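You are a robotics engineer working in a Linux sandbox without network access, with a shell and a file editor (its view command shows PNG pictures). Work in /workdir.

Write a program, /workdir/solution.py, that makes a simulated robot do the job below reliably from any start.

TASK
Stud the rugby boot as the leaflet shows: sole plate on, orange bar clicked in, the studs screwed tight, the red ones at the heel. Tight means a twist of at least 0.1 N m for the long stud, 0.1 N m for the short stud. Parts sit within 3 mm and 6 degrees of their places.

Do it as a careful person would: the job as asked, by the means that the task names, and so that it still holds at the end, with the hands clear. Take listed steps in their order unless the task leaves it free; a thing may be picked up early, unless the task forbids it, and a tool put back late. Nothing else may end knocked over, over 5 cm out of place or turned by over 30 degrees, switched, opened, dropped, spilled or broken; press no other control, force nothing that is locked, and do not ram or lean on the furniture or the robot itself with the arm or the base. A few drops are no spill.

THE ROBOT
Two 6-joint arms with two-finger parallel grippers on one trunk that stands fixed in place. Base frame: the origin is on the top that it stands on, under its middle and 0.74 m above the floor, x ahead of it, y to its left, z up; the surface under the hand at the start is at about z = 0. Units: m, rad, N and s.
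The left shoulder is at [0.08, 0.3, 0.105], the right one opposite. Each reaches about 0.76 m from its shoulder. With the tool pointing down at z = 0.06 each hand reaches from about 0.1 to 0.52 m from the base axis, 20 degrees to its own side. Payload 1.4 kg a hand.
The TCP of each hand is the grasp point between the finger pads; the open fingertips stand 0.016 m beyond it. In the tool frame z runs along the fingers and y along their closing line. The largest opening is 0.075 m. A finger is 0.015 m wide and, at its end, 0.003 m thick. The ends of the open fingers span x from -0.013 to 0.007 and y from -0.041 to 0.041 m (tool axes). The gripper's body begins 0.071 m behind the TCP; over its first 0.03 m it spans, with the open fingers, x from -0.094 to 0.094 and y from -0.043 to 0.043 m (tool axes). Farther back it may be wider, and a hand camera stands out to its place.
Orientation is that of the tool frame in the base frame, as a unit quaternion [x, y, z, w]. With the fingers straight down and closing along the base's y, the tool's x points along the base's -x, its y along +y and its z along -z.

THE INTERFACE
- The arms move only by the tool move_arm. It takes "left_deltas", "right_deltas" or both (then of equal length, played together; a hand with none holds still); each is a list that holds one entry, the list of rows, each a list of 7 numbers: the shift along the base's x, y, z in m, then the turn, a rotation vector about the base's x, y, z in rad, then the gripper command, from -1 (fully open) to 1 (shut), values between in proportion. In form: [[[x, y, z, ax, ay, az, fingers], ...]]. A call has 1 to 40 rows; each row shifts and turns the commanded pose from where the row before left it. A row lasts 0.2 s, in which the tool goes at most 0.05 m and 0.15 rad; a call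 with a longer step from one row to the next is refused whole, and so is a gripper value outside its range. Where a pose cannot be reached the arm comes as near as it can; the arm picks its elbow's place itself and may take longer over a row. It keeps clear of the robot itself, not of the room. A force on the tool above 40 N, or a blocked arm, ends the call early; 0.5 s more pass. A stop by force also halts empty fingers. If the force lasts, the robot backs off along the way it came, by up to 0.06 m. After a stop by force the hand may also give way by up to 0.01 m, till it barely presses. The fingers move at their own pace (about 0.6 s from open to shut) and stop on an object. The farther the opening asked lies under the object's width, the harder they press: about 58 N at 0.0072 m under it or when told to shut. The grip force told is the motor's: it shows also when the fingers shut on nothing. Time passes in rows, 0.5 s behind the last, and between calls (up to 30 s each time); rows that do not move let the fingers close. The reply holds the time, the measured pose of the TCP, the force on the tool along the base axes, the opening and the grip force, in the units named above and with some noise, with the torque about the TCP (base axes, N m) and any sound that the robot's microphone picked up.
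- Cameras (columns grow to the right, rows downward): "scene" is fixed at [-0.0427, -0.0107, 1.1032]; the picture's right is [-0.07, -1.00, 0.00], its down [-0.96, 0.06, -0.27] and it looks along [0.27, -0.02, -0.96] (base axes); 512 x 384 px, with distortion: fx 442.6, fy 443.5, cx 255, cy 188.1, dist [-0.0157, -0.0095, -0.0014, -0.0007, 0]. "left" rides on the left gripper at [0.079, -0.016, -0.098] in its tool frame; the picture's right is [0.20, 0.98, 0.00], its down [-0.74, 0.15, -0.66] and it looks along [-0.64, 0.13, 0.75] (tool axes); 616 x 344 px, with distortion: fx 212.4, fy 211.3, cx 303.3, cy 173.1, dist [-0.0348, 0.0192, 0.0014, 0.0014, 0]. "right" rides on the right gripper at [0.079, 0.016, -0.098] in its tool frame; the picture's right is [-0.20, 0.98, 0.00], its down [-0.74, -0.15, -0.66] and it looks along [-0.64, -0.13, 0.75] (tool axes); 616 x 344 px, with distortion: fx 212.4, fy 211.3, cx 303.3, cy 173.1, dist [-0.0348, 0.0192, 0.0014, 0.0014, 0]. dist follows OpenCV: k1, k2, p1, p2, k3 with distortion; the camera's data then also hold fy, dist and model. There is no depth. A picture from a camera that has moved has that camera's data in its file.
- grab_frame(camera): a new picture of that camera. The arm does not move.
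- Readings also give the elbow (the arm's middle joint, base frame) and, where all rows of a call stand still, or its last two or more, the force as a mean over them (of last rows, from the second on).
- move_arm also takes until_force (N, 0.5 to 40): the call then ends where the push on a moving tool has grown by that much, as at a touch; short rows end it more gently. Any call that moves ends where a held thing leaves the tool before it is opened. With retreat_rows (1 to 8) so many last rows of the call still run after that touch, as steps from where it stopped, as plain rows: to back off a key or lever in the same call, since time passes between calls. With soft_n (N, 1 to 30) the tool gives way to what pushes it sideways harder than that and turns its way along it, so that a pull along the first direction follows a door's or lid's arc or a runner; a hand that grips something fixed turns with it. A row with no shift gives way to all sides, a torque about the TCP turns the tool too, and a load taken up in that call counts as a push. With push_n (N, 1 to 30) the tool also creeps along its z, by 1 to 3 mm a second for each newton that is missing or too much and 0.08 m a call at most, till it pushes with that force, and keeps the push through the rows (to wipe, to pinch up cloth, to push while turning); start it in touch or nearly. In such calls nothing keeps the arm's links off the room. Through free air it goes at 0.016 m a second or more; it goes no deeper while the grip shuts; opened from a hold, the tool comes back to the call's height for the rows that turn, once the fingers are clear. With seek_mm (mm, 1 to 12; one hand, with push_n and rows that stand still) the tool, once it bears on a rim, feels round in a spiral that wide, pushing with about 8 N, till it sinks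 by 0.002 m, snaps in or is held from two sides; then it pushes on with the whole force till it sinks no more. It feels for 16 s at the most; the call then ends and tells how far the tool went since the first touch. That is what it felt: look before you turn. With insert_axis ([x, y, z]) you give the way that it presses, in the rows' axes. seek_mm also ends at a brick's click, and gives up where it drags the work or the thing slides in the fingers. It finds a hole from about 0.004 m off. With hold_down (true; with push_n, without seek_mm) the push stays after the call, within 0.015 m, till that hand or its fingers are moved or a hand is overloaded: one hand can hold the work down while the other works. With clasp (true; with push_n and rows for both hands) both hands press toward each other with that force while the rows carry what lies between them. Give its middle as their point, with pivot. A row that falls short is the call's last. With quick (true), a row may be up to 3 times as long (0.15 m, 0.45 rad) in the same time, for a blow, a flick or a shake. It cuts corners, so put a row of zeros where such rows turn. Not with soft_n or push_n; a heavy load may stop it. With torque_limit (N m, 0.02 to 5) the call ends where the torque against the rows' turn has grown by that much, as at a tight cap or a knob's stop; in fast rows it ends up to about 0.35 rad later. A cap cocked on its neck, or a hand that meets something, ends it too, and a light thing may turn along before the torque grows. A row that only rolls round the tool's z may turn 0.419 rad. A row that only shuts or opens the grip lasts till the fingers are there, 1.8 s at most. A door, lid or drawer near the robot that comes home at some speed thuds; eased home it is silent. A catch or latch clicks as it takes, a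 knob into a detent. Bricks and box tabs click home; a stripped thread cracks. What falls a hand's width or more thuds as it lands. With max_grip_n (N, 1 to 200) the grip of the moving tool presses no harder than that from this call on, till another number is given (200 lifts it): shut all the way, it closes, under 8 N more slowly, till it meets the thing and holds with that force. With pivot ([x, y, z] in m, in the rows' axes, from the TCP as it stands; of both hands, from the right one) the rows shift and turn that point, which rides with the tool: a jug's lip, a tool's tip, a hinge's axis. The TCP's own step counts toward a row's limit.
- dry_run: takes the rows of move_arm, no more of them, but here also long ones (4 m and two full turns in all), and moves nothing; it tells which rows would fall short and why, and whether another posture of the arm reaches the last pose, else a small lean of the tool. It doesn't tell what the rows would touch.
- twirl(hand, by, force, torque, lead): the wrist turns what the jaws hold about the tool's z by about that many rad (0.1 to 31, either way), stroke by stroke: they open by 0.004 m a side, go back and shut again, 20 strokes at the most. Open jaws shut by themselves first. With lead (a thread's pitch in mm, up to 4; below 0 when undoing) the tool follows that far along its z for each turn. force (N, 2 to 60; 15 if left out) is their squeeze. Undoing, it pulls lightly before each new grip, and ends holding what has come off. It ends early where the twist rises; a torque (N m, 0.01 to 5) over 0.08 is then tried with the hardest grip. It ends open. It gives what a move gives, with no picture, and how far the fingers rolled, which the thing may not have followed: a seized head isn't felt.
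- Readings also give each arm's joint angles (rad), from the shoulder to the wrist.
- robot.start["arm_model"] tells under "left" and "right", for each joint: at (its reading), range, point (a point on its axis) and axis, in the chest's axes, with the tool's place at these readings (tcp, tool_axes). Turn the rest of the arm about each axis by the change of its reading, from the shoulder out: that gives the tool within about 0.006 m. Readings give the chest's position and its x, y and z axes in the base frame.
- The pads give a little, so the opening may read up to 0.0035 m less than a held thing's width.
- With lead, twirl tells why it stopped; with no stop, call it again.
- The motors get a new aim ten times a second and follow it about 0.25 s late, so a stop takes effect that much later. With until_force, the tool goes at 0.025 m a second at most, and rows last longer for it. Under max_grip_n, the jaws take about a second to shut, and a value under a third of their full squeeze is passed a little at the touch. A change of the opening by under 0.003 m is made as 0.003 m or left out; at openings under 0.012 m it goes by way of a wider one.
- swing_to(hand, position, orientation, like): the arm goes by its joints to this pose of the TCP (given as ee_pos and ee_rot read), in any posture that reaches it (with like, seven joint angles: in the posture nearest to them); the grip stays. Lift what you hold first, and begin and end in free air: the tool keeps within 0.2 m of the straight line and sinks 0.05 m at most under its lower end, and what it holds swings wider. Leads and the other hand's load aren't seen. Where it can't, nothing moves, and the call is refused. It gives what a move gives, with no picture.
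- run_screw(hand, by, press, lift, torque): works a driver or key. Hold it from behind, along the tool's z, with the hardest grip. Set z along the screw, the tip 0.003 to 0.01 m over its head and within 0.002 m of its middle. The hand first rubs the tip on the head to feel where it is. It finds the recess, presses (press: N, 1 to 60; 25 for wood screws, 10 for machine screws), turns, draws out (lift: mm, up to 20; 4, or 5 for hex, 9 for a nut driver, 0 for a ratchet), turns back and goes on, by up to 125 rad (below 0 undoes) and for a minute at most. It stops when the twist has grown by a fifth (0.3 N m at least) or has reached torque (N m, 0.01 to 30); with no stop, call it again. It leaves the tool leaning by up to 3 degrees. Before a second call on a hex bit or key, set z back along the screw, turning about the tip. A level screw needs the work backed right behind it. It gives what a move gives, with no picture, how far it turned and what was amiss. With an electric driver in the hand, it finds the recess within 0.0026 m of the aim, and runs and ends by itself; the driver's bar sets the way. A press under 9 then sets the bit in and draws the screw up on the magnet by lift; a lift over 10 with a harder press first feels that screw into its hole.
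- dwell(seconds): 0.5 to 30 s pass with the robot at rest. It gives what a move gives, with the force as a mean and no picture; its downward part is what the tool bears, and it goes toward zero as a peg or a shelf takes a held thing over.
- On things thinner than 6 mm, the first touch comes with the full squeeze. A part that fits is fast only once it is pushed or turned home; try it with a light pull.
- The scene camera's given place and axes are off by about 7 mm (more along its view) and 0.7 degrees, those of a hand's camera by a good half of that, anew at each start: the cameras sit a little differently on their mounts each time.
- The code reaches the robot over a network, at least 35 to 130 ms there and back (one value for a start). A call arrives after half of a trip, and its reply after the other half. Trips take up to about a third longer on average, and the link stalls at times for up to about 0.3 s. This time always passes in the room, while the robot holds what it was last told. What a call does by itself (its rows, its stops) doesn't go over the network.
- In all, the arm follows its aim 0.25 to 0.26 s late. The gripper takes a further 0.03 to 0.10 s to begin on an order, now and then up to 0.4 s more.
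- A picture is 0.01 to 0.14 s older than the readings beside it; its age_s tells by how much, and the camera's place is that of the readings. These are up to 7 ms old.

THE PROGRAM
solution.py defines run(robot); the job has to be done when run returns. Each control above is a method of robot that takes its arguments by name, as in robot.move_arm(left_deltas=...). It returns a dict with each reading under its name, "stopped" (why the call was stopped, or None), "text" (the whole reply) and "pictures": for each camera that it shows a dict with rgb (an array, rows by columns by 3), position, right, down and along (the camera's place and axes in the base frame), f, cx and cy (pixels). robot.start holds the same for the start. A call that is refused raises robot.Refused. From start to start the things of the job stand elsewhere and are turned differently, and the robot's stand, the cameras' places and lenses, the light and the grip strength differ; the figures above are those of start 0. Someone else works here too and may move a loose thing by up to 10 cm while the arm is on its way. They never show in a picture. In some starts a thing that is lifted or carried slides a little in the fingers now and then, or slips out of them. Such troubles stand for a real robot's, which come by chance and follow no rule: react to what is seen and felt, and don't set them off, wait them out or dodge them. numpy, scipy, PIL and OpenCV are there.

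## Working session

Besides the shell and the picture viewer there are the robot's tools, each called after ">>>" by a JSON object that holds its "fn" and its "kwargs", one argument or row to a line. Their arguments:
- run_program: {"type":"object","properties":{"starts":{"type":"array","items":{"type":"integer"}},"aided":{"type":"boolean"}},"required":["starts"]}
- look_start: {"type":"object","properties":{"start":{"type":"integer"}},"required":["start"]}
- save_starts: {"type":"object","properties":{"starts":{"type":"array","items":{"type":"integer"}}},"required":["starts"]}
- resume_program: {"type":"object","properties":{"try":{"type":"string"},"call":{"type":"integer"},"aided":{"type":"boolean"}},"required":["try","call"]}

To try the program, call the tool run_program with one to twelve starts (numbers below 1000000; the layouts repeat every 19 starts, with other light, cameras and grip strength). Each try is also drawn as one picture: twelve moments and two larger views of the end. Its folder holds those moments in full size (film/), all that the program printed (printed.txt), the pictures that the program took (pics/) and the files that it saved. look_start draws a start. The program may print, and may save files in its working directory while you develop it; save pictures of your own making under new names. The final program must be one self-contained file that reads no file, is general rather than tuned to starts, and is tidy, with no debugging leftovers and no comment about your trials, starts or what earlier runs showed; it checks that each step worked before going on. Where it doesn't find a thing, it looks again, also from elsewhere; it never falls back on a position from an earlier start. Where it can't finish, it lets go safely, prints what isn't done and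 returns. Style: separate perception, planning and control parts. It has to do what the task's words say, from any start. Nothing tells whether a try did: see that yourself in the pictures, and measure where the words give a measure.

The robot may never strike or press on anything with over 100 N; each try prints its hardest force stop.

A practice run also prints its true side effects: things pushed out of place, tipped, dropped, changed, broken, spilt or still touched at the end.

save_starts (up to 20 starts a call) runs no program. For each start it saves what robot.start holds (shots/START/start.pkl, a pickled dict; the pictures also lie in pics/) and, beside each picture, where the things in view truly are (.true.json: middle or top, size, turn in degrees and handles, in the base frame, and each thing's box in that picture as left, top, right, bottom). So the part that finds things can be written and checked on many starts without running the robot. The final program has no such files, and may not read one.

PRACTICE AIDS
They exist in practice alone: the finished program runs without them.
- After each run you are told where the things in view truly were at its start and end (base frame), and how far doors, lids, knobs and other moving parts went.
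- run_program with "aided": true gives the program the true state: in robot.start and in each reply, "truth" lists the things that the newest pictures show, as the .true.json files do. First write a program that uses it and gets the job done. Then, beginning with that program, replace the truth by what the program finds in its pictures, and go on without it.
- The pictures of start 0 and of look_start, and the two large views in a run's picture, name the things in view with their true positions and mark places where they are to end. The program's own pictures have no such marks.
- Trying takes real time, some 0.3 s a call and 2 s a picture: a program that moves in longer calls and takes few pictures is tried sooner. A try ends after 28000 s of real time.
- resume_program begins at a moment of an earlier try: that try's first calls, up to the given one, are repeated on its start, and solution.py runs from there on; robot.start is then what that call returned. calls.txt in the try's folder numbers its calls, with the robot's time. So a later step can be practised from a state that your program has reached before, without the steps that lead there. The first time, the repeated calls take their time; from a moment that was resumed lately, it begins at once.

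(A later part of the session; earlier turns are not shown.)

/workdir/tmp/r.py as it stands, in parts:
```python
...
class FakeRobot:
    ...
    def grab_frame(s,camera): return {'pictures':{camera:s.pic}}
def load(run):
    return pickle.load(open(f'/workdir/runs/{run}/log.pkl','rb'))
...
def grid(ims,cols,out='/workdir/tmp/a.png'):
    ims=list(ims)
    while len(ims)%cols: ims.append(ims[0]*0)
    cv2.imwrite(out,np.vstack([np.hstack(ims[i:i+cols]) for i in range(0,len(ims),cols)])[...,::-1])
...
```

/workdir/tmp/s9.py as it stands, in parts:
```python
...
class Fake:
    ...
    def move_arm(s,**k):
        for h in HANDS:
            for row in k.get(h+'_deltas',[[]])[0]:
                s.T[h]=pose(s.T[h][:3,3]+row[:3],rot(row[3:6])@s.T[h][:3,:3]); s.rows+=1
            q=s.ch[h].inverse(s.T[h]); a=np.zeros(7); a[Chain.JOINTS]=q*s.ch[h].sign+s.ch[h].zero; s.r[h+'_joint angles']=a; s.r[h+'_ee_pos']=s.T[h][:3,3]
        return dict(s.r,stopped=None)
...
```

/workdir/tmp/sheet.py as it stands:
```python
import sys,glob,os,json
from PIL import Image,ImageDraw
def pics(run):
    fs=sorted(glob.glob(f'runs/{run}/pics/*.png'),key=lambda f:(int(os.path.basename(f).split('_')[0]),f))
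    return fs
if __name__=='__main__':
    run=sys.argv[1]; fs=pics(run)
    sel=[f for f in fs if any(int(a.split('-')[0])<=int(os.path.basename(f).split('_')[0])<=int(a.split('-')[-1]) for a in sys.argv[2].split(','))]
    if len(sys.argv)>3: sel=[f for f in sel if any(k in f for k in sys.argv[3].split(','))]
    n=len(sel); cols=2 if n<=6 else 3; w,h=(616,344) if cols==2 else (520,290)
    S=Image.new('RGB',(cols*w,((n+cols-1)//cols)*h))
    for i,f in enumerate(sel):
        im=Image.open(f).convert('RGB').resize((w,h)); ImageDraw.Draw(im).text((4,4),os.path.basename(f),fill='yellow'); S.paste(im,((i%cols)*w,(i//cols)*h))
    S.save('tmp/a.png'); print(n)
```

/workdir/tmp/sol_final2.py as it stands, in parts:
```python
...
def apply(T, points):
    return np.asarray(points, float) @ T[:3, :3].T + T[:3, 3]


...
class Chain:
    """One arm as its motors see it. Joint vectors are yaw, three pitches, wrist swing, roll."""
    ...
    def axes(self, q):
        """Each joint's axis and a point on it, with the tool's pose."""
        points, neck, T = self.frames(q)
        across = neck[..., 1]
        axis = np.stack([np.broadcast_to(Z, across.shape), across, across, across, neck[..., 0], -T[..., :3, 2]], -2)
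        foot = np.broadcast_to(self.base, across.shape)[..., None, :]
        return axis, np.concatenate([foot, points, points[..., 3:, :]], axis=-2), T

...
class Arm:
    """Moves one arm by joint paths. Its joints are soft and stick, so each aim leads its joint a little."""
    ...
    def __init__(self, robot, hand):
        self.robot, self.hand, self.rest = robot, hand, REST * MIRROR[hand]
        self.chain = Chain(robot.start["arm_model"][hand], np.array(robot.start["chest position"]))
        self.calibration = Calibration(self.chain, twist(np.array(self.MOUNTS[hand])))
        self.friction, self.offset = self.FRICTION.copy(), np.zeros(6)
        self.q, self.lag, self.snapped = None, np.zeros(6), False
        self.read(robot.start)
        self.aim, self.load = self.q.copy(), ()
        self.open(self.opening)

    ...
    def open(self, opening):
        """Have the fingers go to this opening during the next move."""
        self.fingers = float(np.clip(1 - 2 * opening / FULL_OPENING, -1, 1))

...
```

```bash
cd /workdir && cat > tmp/ep4.py <<'E'
import pickle,numpy as np,collections
E=pickle.load(open('tmp/ep.pkl','rb'))
def lean(h): return np.degrees(np.arctan2(-h[0,2],-h[2,2]))
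def ap(T,p): return T[:3,:3]@p+T[:3,3]
S=collections.defaultdict(list); prev=None
X=collections.defaultdict(collections.Counter)
for e in E:
    first=not(prev and prev['end']=='again' and prev['run']==e['run']); prev=e
    if int(e['run'][:3])<43 or not e['taps']: continue
    src='end' if abs(e['part']['T'][2,2])>0.8 else 'lying'
    c='corner' if e['opening']>0.0172 else 'flat'
    tw=e['plays'][e['taps'][-1][1]-1]['opening']<e['opening']-0.001
    X[(src,c,first,'twitch' if tw else 'sink' if e['turned'] is not None else 'none')][e['end']=='started']+=1
    if first: S[(src,c,int(round(lean(e['held0'])/5)*5) if src=='lying' else 0)].append((e['end']=='started',len(e['taps']),tw,ap(e['held'],np.array([0,0,.004]))*1e3))
for k in sorted(S):
    v=S[k]; print(k,len(v),'fail',sum(not x[0] for x in v),'taps %.1f'%np.mean([x[1] for x in v]),'twitch',sum(x[2] for x in v),'hex middle',np.mean([x[3] for x in v],0).round(1),np.std([x[3] for x in v],0).round(1))
for k in sorted(X): print(k,dict(X[k]))
print()
for e in E:
    if int(e['run'][:3])>=43 and e['taps'] and e['opening']>0.0172 and e['plays'][e['taps'][-1][1]-1]['opening']<e['opening']-0.001:
        a,n=e['taps'][-1]; 
        print(e['run'],int(e['clock']),e['end'],'lean %.0f'%lean(e['held']),'n',len(e['taps']),'spot',(a[2]*1e3).round(1),'aim',(a[1]*1e3).round(1),'dz %.1f'%((a[2][2]-e['taps'][0][0][2][2])*1e3),'turned',(e['turned']*1e3).round(1),'hex',(ap(e['held'],np.array([0,0,.004]))*1e3).round(1))
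E
python tmp/ep4.py; sed -n 1,40p dev/p4b_spots.py
```

```text
('end', 'corner', 0) 16 fail 6 taps 3.1 twitch 11 hex middle [ 2.8 -0.  15.2] [1.1 0.4 0.8]
('end', 'flat', 0) 20 fail 2 taps 3.6 twitch 0 hex middle [ 2.8  0.1 15.9] [1.1 0.2 1. ]
('lying', 'corner', 60) 77 fail 3 taps 2.4 twitch 12 hex middle [ 2.4  0.  11.4] [0.7 0.1 0.4]
('lying', 'corner', 65) 3 fail 1 taps 2.0 twitch 2 hex middle [ 2.2  0.  10.5] [0.7 0.  0.2]
('lying', 'corner', 70) 69 fail 6 taps 2.5 twitch 23 hex middle [ 2.5  0.  10.8] [1.  0.1 0.8]
('lying', 'corner', 75) 52 fail 5 taps 2.2 twitch 14 hex middle [ 2.6 -0.  10.2] [0.9 0.1 0.9]
('lying', 'corner', 80) 6 fail 0 taps 2.0 twitch 1 hex middle [ 2.4 -0.  10.2] [0.6 0.1 0.9]
('lying', 'corner', 85) 1 fail 0 taps 2.0 twitch 0 hex middle [2.4 0.1 8.8] [0. 0. 0.]
('end', 'corner', False, 'twitch') {True: 2}
('end', 'corner', True, 'none') {False: 1}
('end', 'corner', True, 'sink') {True: 3, False: 1}
('end', 'corner', True, 'twitch') {False: 4, True: 7}
('end', 'flat', False, 'sink') {True: 6}
('end', 'flat', True, 'none') {False: 1}
('end', 'flat', True, 'sink') {True: 18, False: 1}
('lying', 'corner', True, 'sink') {True: 156}
('lying', 'corner', True, 'twitch') {True: 37, False: 15}
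('lying', 'flat', False, 'none') {False: 2}
('lying', 'flat', False, 'sink') {False: 5, True: 10}

043_start76 291 started lean 68 n 2 spot [-0.6  1.1 -2.6] aim [-0.8 -0.1] dz -1.5 turned [-0.2 -0.3 -1.6] hex [ 1.3 -0.1 10.6]
043_start77 1035 started lean 80 n 2 spot [ 0.2 -0.4 -1.3] aim [-0.4 -0.4] dz -1.1 turned [ 0.3 -0.3  0. ] hex [3.1 0.  9.2]
043_start80 2054 started lean 76 n 2 spot [-0.2 -0.5 -1.8] aim [-0.3 -0.9] dz -1.8 turned [-0.9  0.5 -0.8] hex [ 3.7 -0.  11.6]
043_start81 690 started lean 70 n 2 spot [-0.   1.1 -2. ] aim [-1.3 -0.1] dz -1.5 turned [ 0.3 -0.5 -3. ] hex [ 2.3  0.1 11.2]
043_start81 1110 started lean 61 n 2 spot [-0.7 -0.4 -2.3] aim [-1.2 -0.7] dz -2.3 turned [-1.   1.9 -0.4] hex [ 1.8 -0.1 11.5]
043_start82 247 started lean 70 n 2 spot [ 0.1  0.4 -2.3] aim [-0.6  0.5] dz -2.3 turned [ 0.4  0.1 -1.4] hex [ 2.8  0.3 11.9]
043_start82 609 again lean 34 n 3 spot [-2.6 -3.6  0.3] aim [-2.2 -3.8] dz -0.2 turned [-0.2 -0.5 -0.4] hex [ 4.2  0.  16.2]
043_start82 962 started lean 65 n 2 spot [-0.8  0.8 -2.6] aim [-0.6  0.5] dz -1.9 turned [-0.   0.2 -0.6] hex [ 2.   0.  10.4]
043_start83 273 started lean 69 n 3 spot [ 0.9  0.5 -2.7] aim [1.6 0.2] dz -2.3 turned [ 0.4  0.6 -1.1] hex [ 3.6  0.2 11.7]
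043_start84 1383 again lean 65 n 2 spot [ 2.9  1.9 -3.1] aim [-0.5 -0.2] dz -0.4 turned [-1.5  4.4  0.2] hex [ 3.2 -0.  10.8]
043_start84 1517 started lean 74 n 2 spot [ 0.1 -0.4 -7.4] aim [-0.6  0.2] dz -4.1 turned [-0.1 -0.1  2.2] hex [ 2.6 -0.1 11.1]
043_start84 1864 started lean 63 n 2 spot [-0.4 -0.9 -4.9] aim [-1.3 -0.4] dz -2.2 turned [-0.4  1.1  0.2] hex [ 2.5  0.1 12. ]
043_start92 1341 started lean 60 n 2 spot [ 0.7  1.3 -1.1] aim [-1.  -0.6] dz -0.8 turned [-0.5  0.1 -1.1] hex [ 2.1 -0.  10.9]
043_start92 2011 again lean 60 n 2 spot [0.4 2.2 0.1] aim [-1.3  0.4] dz 0.3 turned [-0.4  7.1 -1. ] hex [ 2.4 -0.1 12.2]
043_start93 547 started lean 70 n 3 spot [-1.   0.4 -2.3] aim [-1.6  0.3] dz -2.3 turned [ 0.4 -0.1 -1.5] hex [ 2.   0.  10.5]
043_start94 1727 again lean 32 n 1 spot [-1.7  4.9 -0.1] aim [-2.6  4.1] dz 0.0 turned [-0.7  1.2 -0.4] hex [ 3.1  0.5 15.6]
044_start100 1371 again lean 70 n 2 spot [-0.2  3.2 -0.7] aim [0.2 0.1] dz 0.3 turned [-2.2  4.1 -1.3] hex [ 1.9 -0.  10.7]
044_start102 580 again lean 69 n 2 spot [ 0.3 -0.1 -1.3] aim [-1.6 -0.5] dz -0.5 turned [ 2.2  4.4 -1.2] hex [ 2.8  0.  12.1]
044_start102 841 again lean 61 n 3 spot [ 0.1  0.5 -1.4] aim [-1.3  1.2] dz -0.4 turned [ 4.   3.  -0.7] hex [ 1.7 -0.  11.5]
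044_start102 1063 again lean 74 n 2 spot [ 1.4  0.3 -0.3] aim [-0.1  1.4] dz 0.0 turned [ 2.9  5.  -0.5] hex [ 0.4  0.1 10.5]
044_start105 895 again lean 75 n 2 spot [ 0.7 -0.1 -1.3] aim [-0.2 -1. ] dz 0.1 turned [-0.1  6.4 -0.4] hex [ 2.2  0.1 10.8]
044_start109 717 started lean 32 n 2 spot [ 0.5 -0.5 -0.2] aim [ 0.3 -0.3] dz -1.3 turned [-0.7  0.2 -0.7] hex [-2.7 -0.3 12.3]
044_start109 1212 started lean 61 n 2 spot [-0.3  0.  -2.6] aim [-0.4 -0.4] dz -1.8 turned [-0.2  1.8 -1. ] hex [ 2.3  0.2 10.7]
044_start109 1290 started lean 75 n 2 spot [ 1.5  0.4 -6.3] aim [0.5 0.1] dz -3.2 turned [0.1 1.1 1.2] hex [ 2.6  0.1 10.4]
044_start95 972 again lean 75 n 2 spot [-0.4  0.6 -1.1] aim [-1.  -0.6] dz 0.2 turned [-1.3  5.2 -1.6] hex [ 2.9  0.1 10.3]
045_start105 457 started lean 69 n 2 spot [-0.6  1.  -2.6] aim [-0.1  0.4] dz -2.2 turned [-0.4 -0.4 -1.3] hex [ 2.4 -0.  11.1]
045_start110 566 again lean 67 n 4 spot [-2.5 -0.9  0.8] aim [-1.9 -0.9] dz 1.0 turned [-1.9  0.2 -3.8] hex [ 1.6  0.  10.9]
045_start110 830 started lean 67 n 2 spot [-0.6 -0.3 -2.3] aim [-0.5  0.1] dz -1.9 turned [ 0.5  0.2 -0.7] hex [ 3.1  0.2 10.8]
045_start110 1214 started lean 75 n 2 spot [ 0.6 -0.9 -2.5] aim [ 0.1 -0.9] dz -2.2 turned [-1.2  2.  -1.1] hex [ 2.7  0.  10.8]
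045_start110 1395 started lean 31 n 12 spot [ 5.6  5.6 -4.9] aim [4.7 5.3] dz -3.0 turned [ 1.1 -4.4 -0.4] hex [ 0.  -0.8 13. ]
046_start103 865 started lean 67 n 2 spot [-0.8 -0.2 -2.2] aim [-0.8 -0.9] dz -1.8 turned [-0.3  1.2 -1.2] hex [ 2.4 -0.  11. ]
046_start106 1096 started lean 61 n 2 spot [ 0.6 -0.8 -2. ] aim [-0.1 -0.9] dz -1.1 turned [-2.1  2.2 -1. ] hex [ 1.6  0.1 10.9]
046_start106 1229 again lean 62 n 2 spot [-0.3 -0.3 -0.9] aim [-2.  -1.5] dz -0.1 turned [-1.8  5.2 -0.7] hex [ 2.3 -0.2 11.3]
046_start107 801 started lean 69 n 2 spot [-0.4  0.3 -1.7] aim [-1.4  1.2] dz -1.6 turned [ 0.  -0.1 -0.5] hex [ 3.2 -0.  11. ]
046_start107 939 started lean 68 n 5 spot [-1.6  0.2 -2.5] aim [-1.5 -0.2] dz -2.3 turned [-0.   1.5 -1.2] hex [2.7 0.1 9.9]
046_start107 1188 started lean 62 n 3 spot [-0.8 -0.2 -2.8] aim [-0.3 -0.8] dz -2.0 turned [-0.9  1.8 -1.4] hex [ 1.8  0.1 11.2]
046_start111 780 started lean 71 n 2 spot [-0.1 -0.1 -2.1] aim [0.1 0.2] dz -2.1 turned [-0.2 -0.9 -1.3] hex [ 1.5 -0.2 10. ]
046_start111 1033 started lean 75 n 2 spot [-0.6 -0.6 -3.1] aim [-0.3 -0.4] dz -2.5 turned [-0.2  1.6 -1.8] hex [2.5 0.1 8.1]
046_start111 1130 started lean 74 n 3 spot [-1.9 -0.7 -2.3] aim [-2.1 -1.3] dz -1.8 turned [-0.5  2.6 -2.5] hex [4.1 0.1 8.6]
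046_start111 1283 started lean 76 n 2 spot [ 2.1  1.  -4.6] aim [0.2 0. ] dz 0.5 turned [ 0.4 -0.  -0.9] hex [ 2.2 -0.  10.6]
046_start116 1198 again lean 73 n 2 spot [-1.6 -2.3 -0.1] aim [ 0.3 -0.2] dz -0.2 turned [ 1.8 -1.3 -1. ] hex [ 1.6 -0.1 10.1]
046_start116 1646 started lean 75 n 2 spot [-0.8 -0.6 -1.1] aim [-0.1  0.3] dz -0.7 turned [ 0.9  0.5 -1.9] hex [ 3.4 -0.1 11.6]
046_start95 740 started lean 70 n 2 spot [ 0.3  0.3 -2.3] aim [ 0.6 -0.8] dz -1.3 turned [-1.7  0.3 -4.1] hex [ 3.2 -0.1 11.3]
046_start97 927 again lean 74 n 2 spot [-2.1 -0.3  0.4] aim [-1.6  0.1] dz -0.3 turned [ 6.2 -0.4 -1. ] hex [ 1.9  0.1 10.7]
051_start190 566 started lean 36 n 2 spot [-0.1  0.1 -2.1] aim [0.  0.1] dz -1.7 turned [-0.4 -0.4 -1.1] hex [ 4.1 -0.3 15.8]
051_start192 715 started lean 68 n 3 spot [ 1.1 -1.6 -2.1] aim [ 1.3 -1.3] dz -2.0 turned [-0.5 -0.9 -0.6] hex [ 1.4 -0.1 10.2]
051_start193 600 again lean 42 n 1 spot [ 3.6  3.4 -0.9] aim [0.4 4.8] dz 0.0 turned [-0.2  0.8 -0.3] hex [ 3.1 -0.3 14.2]
051_start193 1288 started lean 27 n 5 spot [-0.8 -0.8  1.7] aim [-0.3 -1. ] dz 0.4 turned [-1.3  0.3 -1.6] hex [ 1.1  0.3 15.6]
051_start193 2019 started lean 30 n 2 spot [-0.5 -0.9 -1.2] aim [-0.5  0.6] dz -2.0 turned [-1.1  0.6 -0.7] hex [ 1.7  0.  16. ]
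051_start197 261 started lean 69 n 2 spot [-0.3 -0.2 -1.1] aim [-0.5 -0.2] dz -1.1 turned [ 0.7  2.5 -2.3] hex [ 3.4  0.1 11.6]
051_start197 612 again lean 30 n 2 spot [ 0.1  0.5 -1.2] aim [-0.6  0.2] dz -0.9 turned [-1.7 -3.6 -0.5] hex [ 2.9 -0.2 13.5]
051_start200 206 started lean 68 n 2 spot [-0.8  0.8 -2.6] aim [-0.8  0.4] dz -2.1 turned [ 0.2 -0.  -0.5] hex [ 3.6  0.1 11.1]
051_start200 1803 started lean 31 n 2 spot [-0.3 -0.3 -0.3] aim [-0.  -0.7] dz -1.2 turned [-0.7  0.6 -0.3] hex [ 3.6  0.4 15.6]
051_start201 1037 started lean 62 n 11 spot [-2.  -2.4 -2.6] aim [-3.6 -1.7] dz -1.2 turned [-0.8  2.  -0.2] hex [ 1.9 -0.  11.3]
051_start201 2126 started lean 25 n 2 spot [ 1.1 -1.1 -1.2] aim [ 1.2 -1.2] dz -1.0 turned [-0.6 -0.6 -0.6] hex [ 3.6  0.  15.9]
051_start203 714 again lean 67 n 3 spot [-0.2 -0.4 -1.3] aim [-0.7 -0.2] dz -0.6 turned [-2.9  4.6 -0.5] hex [ 3.2  0.1 11.7]
051_start203 1234 started lean 64 n 2 spot [-0.5 -0.6 -3.5] aim [-0.8 -0.8] dz -1.3 turned [-0.7  1.5 -0.6] hex [ 3.4  0.  11.8]
051_start203 1583 started lean 69 n 2 spot [-1.2  0.7 -3.3] aim [-0.9  1.1] dz -2.6 turned [-1.1  0.2 -0.5] hex [ 2.4 -0.1  9.4]
051_start205 588 again lean 69 n 3 spot [ 6.2 -3.9 -1.2] aim [ 1.4 -0.5] dz 3.8 turned [ 3.1  2.2 -0. ] hex [ 6.7  0.1 13.7]
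051_start205 1026 started lean 61 n 3 spot [-1.4  1.2 -3.3] aim [-0.6  0.3] dz -2.1 turned [ 0.   0.1 -1. ] hex [ 2.6  0.2 11.6]
051_start205 1364 started lean 32 n 2 spot [ 0.5 -1.5 -2.7] aim [ 0.9 -0.2] dz -2.4 turned [-1.3  0.8 -1.3] hex [ 3.4 -0.6 15.6]
051_start208 428 again lean 69 n 3 spot [-0.5 -3.4 -2.4] aim [-1.5 -0.4] dz -1.6 turned [-0.4  1.1 -1.1] hex [0.9 0.1 9.9]
051_start208 670 started lean 69 n 2 spot [ 0.5  0.3 -2.6] aim [0.3 0.6] dz -1.6 turned [-1.6 -1.9 -1.1] hex [ 2.1  0.2 10.6]
051_start208 1002 started lean 73 n 2 spot [ 0.  -1.2 -1.7] aim [0.  0.3] dz -2.1 turned [-1.2  1.3 -1.8] hex [2.  0.  9.6]
051_start208 1708 started lean 26 n 2 spot [ 0.5 -0.4 -1.5] aim [-0.4  0.5] dz -2.2 turned [-1.1 -0.3 -0.8] hex [ 2.  -0.6 15.7]


# A stud's frame has its origin on the seat, z toward the tip of the cone and x through a corner of the hex.
HEX_FLATS, HEX_HEIGHT, SHANK, PITCH = 0.017, 0.008, 0.007, 0.0008
ON_CORNERS = 0.0172          # the fingers' opening reads more than this on a stud's corners, less on its flats
STUD_LENGTH = {"long": 0.0208, "short": 0.0169}
BAR_CORNERS = MM * np.array([(s * x, y, z) for s in (-1, 1) for y in (-7, 7) for x, z in ((30, 0), (30, 7), (18, 14))])


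def ring(radius, z, count):
    return np.array([radius * direction(angle) + z * Z for angle in np.arange(count) * 2 * np.pi / count])


def stud_solid(length):
    corner = HEX_FLATS / np.sqrt(3)
    pieces = [(corner, 0, corner, HEX_HEIGHT, 6), (0.0076, HEX_HEIGHT - MM, 0.0061, length, 20),
              (0.0023, MM, 0.0023, -SHANK, 10)]
    return Solid([np.vstack([ring(r0, z0, n), ring(r1, z1, n)]) for r0, z0, r1, z1, n in pieces], 0.0015)


@dataclass
class Piece:
    """A kind of small part: its shape, its middle and size, the edge length (mm) that makes a sighting, and
    the ways it can lie: tilt about y, roll about z, and how much (mm of edge) speaks against that way."""
    model: Solid
    middle: np.ndarray
    radius: float
    enough: float
    attitudes: tuple

    @property
    def reach(self):
        """How far round a point it is looked for."""
        return 0.35 * self.radius + 0.004

    def rests(self):
        return [(self.lying(tilt, roll), doubt) for tilt, roll, doubt in self.attitudes]

    def lying(self, tilt, roll):
        """Its pose when it lies so with its middle over the origin."""
```

```bash
cd /workdir && cat > dev/r1.py <<'E'

def run(robot):
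    np.set_printoptions(precision=4, suppress=True, linewidth=170)
    print(robot.start["text"][-900:])
    def show(tag):
        r = robot.grab_frame(camera="right")
        cv2.imwrite(f"look_{tag}.png", r["pictures"]["right"]["rgb"][..., ::-1])
        print(tag, r.get("right_ee_pos"), r.get("right_opening"))
        r2 = robot.grab_frame(camera="scene")
        for t in list(r["truth"]) + list(r2["truth"]):
            if "short" in str(t): print("   ", t)
    show("a")
    r = robot.dwell(seconds=0.5)
    print(r["right_ee_pos"], r["right_opening"])
    g = 1.0
    for k in range(4):
        r = robot.move_arm(right_deltas=[[[0, 0, 0.006, 0, 0, 0, g], [0, 0, 0, 0, 0, 0, g]]])
        print(np.array(r["right_ee_pos"]), r["right_opening"], r["right_wrist_force"], r["stopped"])
    show("b")
E
cat dev/p0_geom.py dev/r1.py > solution.py; python -c "import solution"
```

```text
(no output)
```

>>> {"fn": "resume_program", "kwargs": {
  "try": "059_start226",
  "call": 947,
  "aided": true
}}

```text
start 226: the program ran to its end; ended at 2631 s after 9 calls; force stops 2, the hardest at 42 N; side effects: none; picture: runs/060_start226/film.png
truly, at the start (base frame, m): sole plate middle [0.264, 0.414, 0.015], turned 14.0 degrees; torsion bar middle [0.076, 0.125, 0.007], turned -89.0 degrees; long stud middle [0.405, -0.099, 0.009], turned 89.0 degrees; long stud middle [0.13, -0.255, 0.009], turned -43.0 degrees; short stud middle [0.209, -0.097, 0.009], turned 50.0 degrees; short stud middle [0.309, -0.136, 0.009], turned -7.0 degrees; short stud middle [0.303, -0.272, 0.02], turned -90.0 degrees; short stud middle [0.303, -0.324, 0.02], turned -90.0 degrees; stud holder middle [0.275, -0.272, 0.008], turned -90.0 degrees; sole plate rest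 middle [0.263, 0.417, 0.006], turned 14.0 degrees; leaflet middle [0.604, 0.053, 0.133], turned -83.0 degrees
truly, at the end (base frame, m): sole plate middle [0.316, 0.05, 0.14], turned -90.0 degrees; torsion bar middle [0.319, 0.087, 0.145], turned -90.0 degrees; long stud middle [0.342, 0.155, 0.15], turned 163.0 degrees; long stud middle [0.299, 0.155, 0.15], turned 169.0 degrees; short stud middle [0.209, -0.097, 0.009], turned 50.0 degrees; short stud middle [0.412, -0.143, 0.009], turned -102.0 degrees; short stud middle [0.303, -0.272, 0.02], turned -90.0 degrees; short stud middle [0.303, -0.324, 0.02], turned -90.0 degrees; sole plate rest middle [0.263, 0.417, 0.006], turned 14.0 degrees; leaflet middle [0.604, 0.053, 0.133], turned -83.0 degrees
7, 0.02, 0.024], 'yaw': 50.0, 'tilt': 90, 'foot_top_z': [0.0, 0.017]}
    {'name': 'short stud', 'centre': [0.412, -0.143, 0.009], 'size': [0.017, 0.02, 0.024], 'yaw': -102.0, 'tilt': 106, 'foot_top_z': [-0.002, 0.02]}
    {'name': 'short stud', 'centre': [0.303, -0.272, 0.02], 'size': [0.017, 0.02, 0.024], 'yaw': -90.0, 'tilt': 0, 'foot_top_z': [0.008, 0.032]}
    {'name': 'short stud', 'centre': [0.303, -0.324, 0.02], 'size': [0.017, 0.02, 0.024], 'yaw': -90.0, 'tilt': 0, 'foot_top_z': [0.008, 0.032]}
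    {'name': 'short stud', 'centre': [0.209, -0.097, 0.009], 'size': [0.017, 0.02, 0.024], 'yaw': 50.0, 'tilt': 90, 'foot_top_z': [0.0, 0.017]}
    {'name': 'short stud', 'centre': [0.412, -0.143, 0.009], 'size': [0.017, 0.02, 0.024], 'yaw': -102.0, 'tilt': 106, 'foot_top_z': [-0.002, 0.02]}
    {'name': 'short stud', 'centre': [0.303, -0.272, 0.02], 'size': [0.017, 0.02, 0.024], 'yaw': -90.0, 'tilt': 0, 'foot_top_z': [0.008, 0.032]}
    {'name': 'short stud', 'centre': [0.303, -0.324, 0.02], 'size': [0.017, 0.02, 0.024], 'yaw': -90.0, 'tilt': 0, 'foot_top_z': [0.008, 0.032]}
[0.3463, 0.053, 0.32] 0.0
[0.3442 0.0491 0.3344] 0.0 [-1.7, -5.2, -2.6] None
[0.3442 0.0481 0.3365] 0.0 [-1.0, -4.1, -1.9] None
[0.3441 0.0473 0.339 ] 0.0 [-0.9, -1.2, -0.1] None
[0.3441 0.0476 0.3381] 0.0 [-2.7, -2.1, -0.5] None
b None None
    {'name': 'short stud', 'centre': [0.209, -0.097, 0.009], 'size': [0.017, 0.02, 0.024], 'yaw': 50.0, 'tilt': 90, 'foot_top_z': [0.0, 0.017]}
    {'name': 'short stud', 'centre': [0.412, -0.143, 0.009], 'size': [0.017, 0.02, 0.024], 'yaw': -102.0, 'tilt': 106, 'foot_top_z': [-0.002, 0.02]}
    {'name': 'short stud', 'centre': [0.303, -0.272, 0.02], 'size': [0.017, 0.02, 0.024], 'yaw': -90.0, 'tilt': 0, 'foot_top_z': [0.008, 0.032]}
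    {'name': 'short stud', 'centre': [0.303, -0.324, 0.02], 'size': [0.017, 0.02, 0.024], 'yaw': -90.0, 'tilt': 0, 'foot_top_z': [0.008, 0.032]}
    {'name': 'short stud', 'centre': [0.209, -0.097, 0.009], 'size': [0.017, 0.02, 0.024], 'yaw': 50.0, 'tilt': 90, 'foot_top_z': [0.0, 0.017]}
    {'name': 'short stud', 'centre': [0.412, -0.143, 0.009], 'size': [0.017, 0.02, 0.024], 'yaw': -102.0, 'tilt': 106, 'foot_top_z': [-0.002, 0.02]}
    {'name': 'short stud', 'centre': [0.303, -0.272, 0.02], 'size': [0.017, 0.02, 0.024], 'yaw': -90.0, 'tilt': 0, 'foot_top_z': [0.008, 0.032]}
    {'name': 'short stud', 'centre': [0.303, -0.324, 0.02], 'size': [0.017, 0.02, 0.024], 'yaw': -90.0, 'tilt': 0, 'foot_top_z': [0.008, 0.032]}
```

```bash
cd /workdir && cp tmp/sol_final2.py solution.py && grep -n -A14 "^def pinching\|^def lowest\|^def tool_axes" dev/p[0-9]*.py | cut -d- -f3- | head -60; sed -n 140,165p dev/p8_job.py; ls dev; cat dev/y8.py; cat tmp/n.py; sed -n 40,140p dev/p4b_spots.py
```

```text
dev/p0_geom.py:86:def tool_axes(yaw, lean=0.0):
    """Tool pointing down with its camera facing `yaw`; a positive lean lowers the camera."""
    return rot(yaw * Z) @ rot(-lean * Y) @ np.diag([-1.0, 1.0, -1.0])


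def spin(axis, angles):
    """Rotation matrices about one base axis (0, 1 or 2) for an array of angles."""
    i, j = (axis + 1) % 3, (axis + 2) % 3
    R = np.zeros(np.shape(angles) + (3, 3))
    R[..., axis, axis] = 1
    R[..., i, i] = R[..., j, j] = np.cos(angles)
    R[..., j, i] = np.sin(angles)
    R[..., i, j] = -np.sin(angles)
    return R


dev/p2_calib.py:34:def lowest(tool):
    """The height of the fingertips' lowest point."""
    return apply(tool, [TIP_HEEL, *TIP_CORNERS])[:, 2].min()


dev/p2_calib.py:39:def pinching(point, rotation):
    """The tool's pose with the fingertips reaching down to a point and their pinch straight above it."""
    T = at(point, rotation)
    return shifted(T, (point[2] - apply(T, TIP_CORNERS)[:, 2].min()) * Z)


class Chain:
    """One arm as its motors see it. Joint vectors are yaw, three pitches, wrist swing, roll."""

    JOINTS = [0, 1, 3, 4, 5, 6]
    TOOL_DOWN = np.diag([-1.0, 1.0, -1.0])

    def __init__(self, model, chest):
        at = np.array(model["at"])[self.JOINTS]
        point = np.array(model["point"])[self.JOINTS] + chest
    def pick(self, part, move):
        """Grip a thing and lift it."""
        arm, T = move.arm, part.T
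        arm.line(shifted(move.take, 0.009 * Z))
        arm.settle(move.take, [PINCH], 0.008, 0.0012, 3)
        if part.kind in STUD_LENGTH and not part.on_end and move.take[2, 0] > 0.2:
            arm.line(shifted(move.take, -0.004 * Z), 0.004, touching=True)
            floor = lowest(arm.tool) - part.ground
            T = shifted(T, np.clip(floor, -0.004, 0.004) * Z)
            note("floor", floor)
        else:
            arm.line(move.take, 0.004)
            arm.settle(move.take, [PINCH], 0, 0.002, 2)
        if part.kind == "plate":
            arm.sink(shifted(move.take, -0.001 * Z))
        note("at part", part, apply(arm.tool, PINCH) - apply(move.take, PINCH))
        arm.grip(0, STUD_GRIP if part.kind in STUD_LENGTH else FULL_GRIP)
        held = centred(inv(arm.tool) @ T, part.kind)
        note("gripped", arm.opening)
        if not WIDTHS[part.kind][0] < arm.opening < WIDTHS[part.kind][1]:
            self.let_go(arm, move.opening)
            raise Trouble(f"the fingers missed the {NAMES[part.kind]}")
        self.scene.forget(part.kind, part.middle)
        arm.load, self.carried = load_balls(part.kind, held), Carried(part, move, held)
        arm.rise(HOVER, 0.008)

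cal0.py
dbg.py
e1.py
e2.py
e3.py
e3run.py
kin.py
lib0.py
p0_geom.py
p1_plan.py
p2_calib.py
p3_vision.py
p4_parts.py
p4b_spots.py
p5_map.py
p6_arm.py
p7_scene.py
p8_job.py
p9_grips.py
r1.py
x1.py
x10.py
x11.py
x12.py
x2.py
x3.py
x4.py
x5.py
x6.py
x7.py
x8.py
x9.py
x_arm.py
y1.py
y2.py
y3.py
y4.py
y5.py
y6.py
y7.py
y8.py
z1.py
z2.py

# forced faults: 1st tuck-in is skipped (plate stays seated); before the 2nd retry the plate is taken off its seat behind the program's back
_tuck=Job.tuck_in; COUNT=[0]; _recover=Job.recover
def tuck_in(job,arm,seat,held):
    COUNT[0]+=1
    return _tuck(job,arm,seat,held) if COUNT[0]>2 else False
def recover(job):
    _recover(job)
    if COUNT[0]==2 and len(COUNT)==1:
        COUNT.append(1); old=job.scene.things['plate']
        move=job.fetch(job.find('plate'),lambda: job.scene.frame('boot')); arm=move.arm; held=job.present(); T=job.scene.frame('boot')@inv(held)
        d=RNG.uniform(-1,1,3); T=turned(shifted(T,np.r_[d[:2]/norm(d[:2])*RNG.uniform(0.003,0.012),0]),0.1*d[2]*Z,job.scene.frame('boot')[:3,3])
        arm.line(shifted(T,0.009*Z),0.008); arm.lower(0.005,step=0.002); job.let_go(arm,move.opening); job.scene.things['plate']=old; job.park(); note('trouble','(plate knocked)')
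Job.tuck_in=tuck_in; Job.recover=recover
def work(robot):
    global RNG
    RNG=np.random.default_rng(int(abs(robot.start['left_ee_pos'][0]*1e4+robot.start['right_ee_pos'][2]*1e7)))
    job = Job(robot)
    for step in (job.survey, job.fit_plate, job.fit_bar):
        t = job.attempt(step)
        if t: print('stopped', t); break
    job.attempt(job.park)
# usage: n.py run [tagfilter...]   compact view of notes
import pickle,sys,numpy as np
from scipy.spatial.transform import Rotation
NAME={'long':'long stud','short':'short stud','bar':'torsion bar','plate':'sole plate'}
def lean(T): return np.degrees(np.arctan2(-T[2,0],-T[2,2]))
def f(x):
    if x is None or isinstance(x,(str,bool,int,np.bool_)): return str(x)
    if isinstance(x,dict):
        if 'hand' in x: return f"{x['hand'][0].upper()} m{x['merit']:.2f} {lean(x['take']):.0f}>{lean(x['leave']):.0f}{'' if x['final'] else ' ST '+str((x['leave'][:2,3]*1000).round().astype(int).tolist())}"
        T=x['T']; a=T[:,0] if x['kind'] in('bar','plate') else T[:,2]
        return f"{x['kind']}{(x['middle']*1000).round().astype(int).tolist()} y{np.degrees(np.arctan2(a[1],a[0])):.0f} t{np.degrees(np.arccos(min(T[2,2],1))):.0f} s{x['score']:.0f}"
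    x=np.asarray(x,float)
    if x.shape==(4,4): return f"T{(x[:3,3]*1000).round(1).tolist()}{np.degrees(Rotation.from_matrix(x[:3,:3]).as_euler('yxz')).round(1).tolist()}"
    return str((x*1000).round(1).tolist()).replace(' ','')
for run in sys.argv[1].split(','):
    L=pickle.load(open(f'/workdir/runs/{run}/log.pkl','rb')); kind=None; print('==',run); P=None
    for k,e in L:
        if k!='note': continue
        for x in e['a']:
            if isinstance(x,dict) and 'kind' in x: kind=x['kind']
            if isinstance(x,dict) and 'hand' in x: hand=x['hand']
        if len(sys.argv)>2 and not any(e['tag'].startswith(t) for t in sys.argv[2:]): continue
        if e['tag']=='stroke' and e['a'][0]%35 and not e['a'][4]: continue
        if e['tag']=='tap': e['a']=e['a'][1:3]
        a=e['a']; P=e['tools'][hand][:3,3] if kind else None
        if e['tag']=='plan': P=a[0]['middle']
        if e['tag']=='in hand' and a[2] is not None: D=np.linalg.inv(a[1])@a[2]; a=[a[0],D]+a[4:]
        ts=[t for t in e['truth'] if kind and t['name']==NAME[kind]]; s=''
        if ts: t=min(ts,key=lambda t:np.linalg.norm(np.array(t['centre'])-P)); s=f" || {[round(c*1000) for c in t['centre']]} y{t['yaw']:.0f} t{t['tilt']}"
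        print(f"{e['clock']:.0f} {e['tag']}:",*map(f,a),s)
        """Its pose when it lies so with its middle over the origin."""
        R = rot(np.radians(tilt) * Y) @ rot(np.radians(roll) * Z)
        return pose((*-(R @ self.middle)[:2], -(self.model.corners @ R[2]).min()), R)


PIECES = {
    "long": Piece(stud_solid(STUD_LENGTH["long"]), 0.009 * Z, 0.014, 20,
                  ((100, 30, 0), (106, 0, 0.5), (180, 0, 6), (49, 30, 6), (0, 0, 6))),
    "short": Piece(stud_solid(STUD_LENGTH["short"]), 0.007 * Z, 0.013, 16,
                   ((90, 30, 0), (105, 30, 1.5), (112, 0, 1.5), (180, 0, 6), (49, 30, 6), (0, 0, 6))),
    "bar": Piece(Solid([BAR_CORNERS], 0.003), 0.007 * Z, 0.031, 45, ((0, 0, 0), (90, 90, 8), (180, 0, 12))),
}


@dataclass
class Part:
    """A thing to pick up: its pose, the height of what it rests on, and its scores for each way of lying."""
    kind: str
    T: np.ndarray
    ground: float
    score: float = 0.0
    evidence: np.ndarray = 0.0

    @property
    def middle(self):
        return apply(self.T, PIECES[self.kind].middle if self.kind in PIECES else (0, 0, 0))

    @property
    def tilt(self):
        return np.arccos(np.clip(self.T[2, 2], -1, 1))

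    @property
    def on_end(self):
        return abs(self.T[2, 2]) > 0.95

    @property
    def upset(self):
        """Whether it lies so that no grip can seat it."""
        return self.T[2, 2] < (-0.95 if self.kind in STUD_LENGTH else 0.5)


def pixel_shifts(view, point, reach):
    """A grid of shifts in the picture that covers so many metres round a point."""
    count = reach * view.focal[0] / norm(point - view.camera[:3, 3])
    steps = np.arange(-np.ceil(count), count + 1, max(1, count // 10))
    return np.stack(np.meshgrid(steps, steps), axis=-1).reshape(-1, 2)


def locate(view, kind, point, ground, rests, reach, evidence=0.0):
    """The part near a point, in the likeliest of these rest poses; `evidence` is from an earlier look."""
    piece, to_camera, eye = PIECES[kind], inv(view.camera), view.camera[:3, 3]
    shifts, yaws = pixel_shifts(view, point, reach), np.radians(np.arange(0, 360, 6))
    poses = [to_camera @ flat_pose(*point[:2], yaw, ground) for yaw in yaws]
    scores = np.array([scan([view], Placed(piece.model, rest), poses, shifts) - doubt for rest, doubt in rests])
    evidence = evidence + scores.max(2)
    i, k = np.unravel_index(evidence.argmax(), evidence.shape)
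    rest = rests[i][0]
    middle = np.r_[point[:2], ground + apply(rest, piece.middle)[2]]
    ray = view.camera[:3, :3] @ view.rays(view.pixels(middle) + shifts[scores[i, k].argmax()])[0]
    place = flat_pose(*(eye + ray * (middle[2] - eye[2]) / ray[2])[:2], yaws[k], ground)
    spread = (0.002, 0.002, 0.0003, 0.01, 0.01, 0.08)
    fit = track(view, Placed(piece.model, rest), to_camera @ place, spread, (2, 1.5, 1.5))
    return Part(kind, view.camera @ fit.M @ rest, ground, scores[i, k].max(), evidence)


def ramp(value, low, high):
    return np.clip((value - low) / (high - low), 0, 1)


def tints(rgb, seen):
    """How red, how grey and how orange each cell of a plan view is against the table round it."""
    r, g, b = np.moveaxis(np.log(rgb + 6), -1, 0)
    shades = np.dstack([r - g, g - b, g / 2])
    shades -= np.median(shades[seen], axis=0)
    coded = np.clip(128 + 150 * shades * seen[..., None], 0, 255).astype(np.uint8)
    ruddy, yellow, bright = np.moveaxis(shades - (cv2.medianBlur(coded, 25) - 128.0) / 150, -1, 0)
    strong, orange = ramp(ruddy, 0.25, 0.5), ramp(yellow - 0.15 * ruddy, 0, 0.12)
    grey = 0.6 * ramp(-ruddy - yellow, 0.04, 0.25) * ramp(bright, -0.2, 0)
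    return np.dstack([strong * (1 - orange), grey, strong * orange])


def plan_grid(area, cell=0.0025):
    xs, ys = (np.arange(low, high, cell) for low, high in area)
    return np.stack(np.meshgrid(xs, ys, [0.0], indexing="ij"), axis=-1)[:, :, 0]


def find_spots(views, points):
    """For each kind of small part, the grid points where its colour shows and how clearly, the clearest first."""
    colours, sight = np.zeros(points.shape), np.zeros(points.shape[:2])
    for view in views:
        pixels, way = view.pixels(points), view.camera[:3, 3] - points
        sharpness = np.minimum((view.focal[0] * 0.0025 * way[..., 2] / norm(way) ** 2) ** 2, 4)
        seen = view.sees(pixels) & (sharpness > 0.2)
        if seen.sum() > 500:
            colours += (seen * sharpness)[..., None] * tints(view.sample(view.rgb, pixels), seen)
            sight += seen * sharpness
    red, grey, orange = np.moveaxis(colours / (sight[..., None] + 0.3), -1, 0)
    spots = {}
    for kind, colour, rivals, size in (("long", red, orange, 2), ("short", grey, 0.15 * (sight < 0.13), 2),
                                       ("bar", orange, 0, 4)):
        near = cv2.GaussianBlur(colour, (0, 0), size)
```

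```bash
cd /workdir && cat > tmp/tl.py <<'E'
import sys; sys.path.insert(0,'tmp')
from sheet import *
for run in sys.argv[1].split(','):
    fs=pics(run)[3:]
    C=[l.split() for l in open(f'runs/{run}/calls.txt')]
    g=[l for l in C if l[3]=='grab_frame']; out=[]; prev=0
    other=[f'{l[0]}:{l[3]}' for l in C if l[3] not in('grab_frame','move_arm')]
    for l,f in zip(g,fs):
        n=int(l[0])-prev-1; prev=int(l[0]); b=os.path.basename(f)[:-4]
        out.append((f'({n}) ' if n>3 else '')+b.split('_')[0]+b.split('_')[1][0].upper())
    print(run,other,' '.join(out[13:]))
E
python tmp/tl.py 059_start221,059_start227,059_start230; cat > tmp/ep5.py <<'E'
import pickle,numpy as np,sys
sys.path.insert(0,'tmp'); import sol_final2 as S
E=pickle.load(open('tmp/ep.pkl','rb'))
L=pickle.load(open('runs/058_start116/log.pkl','rb')); st=L[0][1]
ch={h:S.Chain(st['arm_model'][h],np.array(st['chest position'])) for h in('left','right')}
R={True:[],False:[]}
for e in E:
    if int(e['run'][:3])<43 or e['turned'] is None or e['held'] is None: continue
    i=e['iturn']; P=e['plays']
    if len(P)<i+2: continue
    tip=S.apply(e['held'],np.array([0,0,-0.007])); c=ch[P[i]['hand']]
    axis,point,T=c.axes(P[i-1]['q']); sl=np.cross(axis,S.apply(T,S.PINCH)-point)[:,2]
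    give=(sl**2/S.Arm.STIFFNESS).sum()
    p0,p1,p2=[S.apply(P[j]['tool'],tip) for j in (i-2,i-1,i)]
    R[e['end']=='started'].append((2e3*give,1e3*(p2-p0)[2],1e3*(p2-p1)[2]))
import matplotlib; matplotlib.use('Agg'); import matplotlib.pyplot as plt
f,a=plt.subplots(1,2,figsize=(11,4))
for k,v in R.items():
    v=np.array(v); a[0].plot(v[:,0],v[:,1],'.'); a[1].plot(v[:,0],v[:,2],'.')
for x in a: x.grid()
plt.savefig('tmp/a.png',dpi=80)
E
python tmp/ep5.py
```

```text
059_start221 ['861:swing_to'] 042L 046L (11) 061L 064L 068R 071R (11) 086S 088L 090L 093L 095L 099R 101R 104R 106R 110L 114R 117R (10) 129R (12) 144R 146R 149R (12) 164R 166R 169R (6) 177R 179R (16) 198R 201R (10) 213R 215R 220L (8) 230L 232L (14) 248L (80) 337R 341R (11) 353R 355R 358R (6) 366R 368R (54) 424R 426R (26) 454R (4) 459R 462R (7) 471R 473R (11) 485R (137) 630R 634R (12) 647R 649R 651R 654R (10) 665R 667R 669R 672R (10) 684R 686R 689R (8) 698R 700R (14) 715R (81) 801R 804R (6) 811R 813R (17) 831R (87) 922S 924L 927L 929L 931L 934R 936R 938R 940R 943R 946R (6) 953R 955R (13) 969R (81) 1054R 1057R (6) 1064R 1066R (14) 1081R
059_start227 [] 043L 045L 049L (7) 059L (10) 072L 075L 079L (10) 091L 094L (4) 100R (7) 109R 111R (14) 128R 132R (10) 144R 146R 151L (8) 161L 163L (13) 179L (84) 277R 280R (6) 287R 289R (18) 309R (109) 428R 431R (11) 443R 445R 448R (8) 458R 460R (12) 473R (93) 572R 575R (10) 587R 589R 592R (7) 600R 602R (12) 615R 617R (17) 636R (83) 723R 726R (6) 733R 735R (53) 790R 792R (30) 823R (83) 910R 913R (11) 925R 927R 930R (5) 936R 938R (14) 953R
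059_start230 ['849:swing_to'] 045R 049R (12) 065R 069L 073R 077R (10) 089R (11) 103R 107L 110L (12) 125L 127L 131R (7) 140R 142R (19) 164R 168R (10) 180R 182R 186R (6) 193R 195R (20) 218R (89) 320R 324L (10) 336L 338L 341L 343L 345S 347L 349L 351L 353L 356R 358R 360R 363R 366L 369L (10) 380L 382L 386L (7) 394L 396L (14) 412R (81) 499R 502L (5) 508L 510L (18) 530L (81) 616L (4) 621R (11) 634R 636R 640L (5) 646L 648L (22) 671L (87) 762L 767R (6) 774R 776R (26) 803R (91) 898R 902R (9) 912R 915R (6) 923R 927L (10) 938L 940L 943L (7) 951L 953L (27) 981LTraceback (most recent call last):
  File "/workdir/tmp/ep5.py", line 16, in <module>
    import matplotlib; matplotlib.use('Agg'); import matplotlib.pyplot as plt
    ^^^^^^^^^^^^^^^^^
ModuleNotFoundError: No module named 'matplotlib'
```

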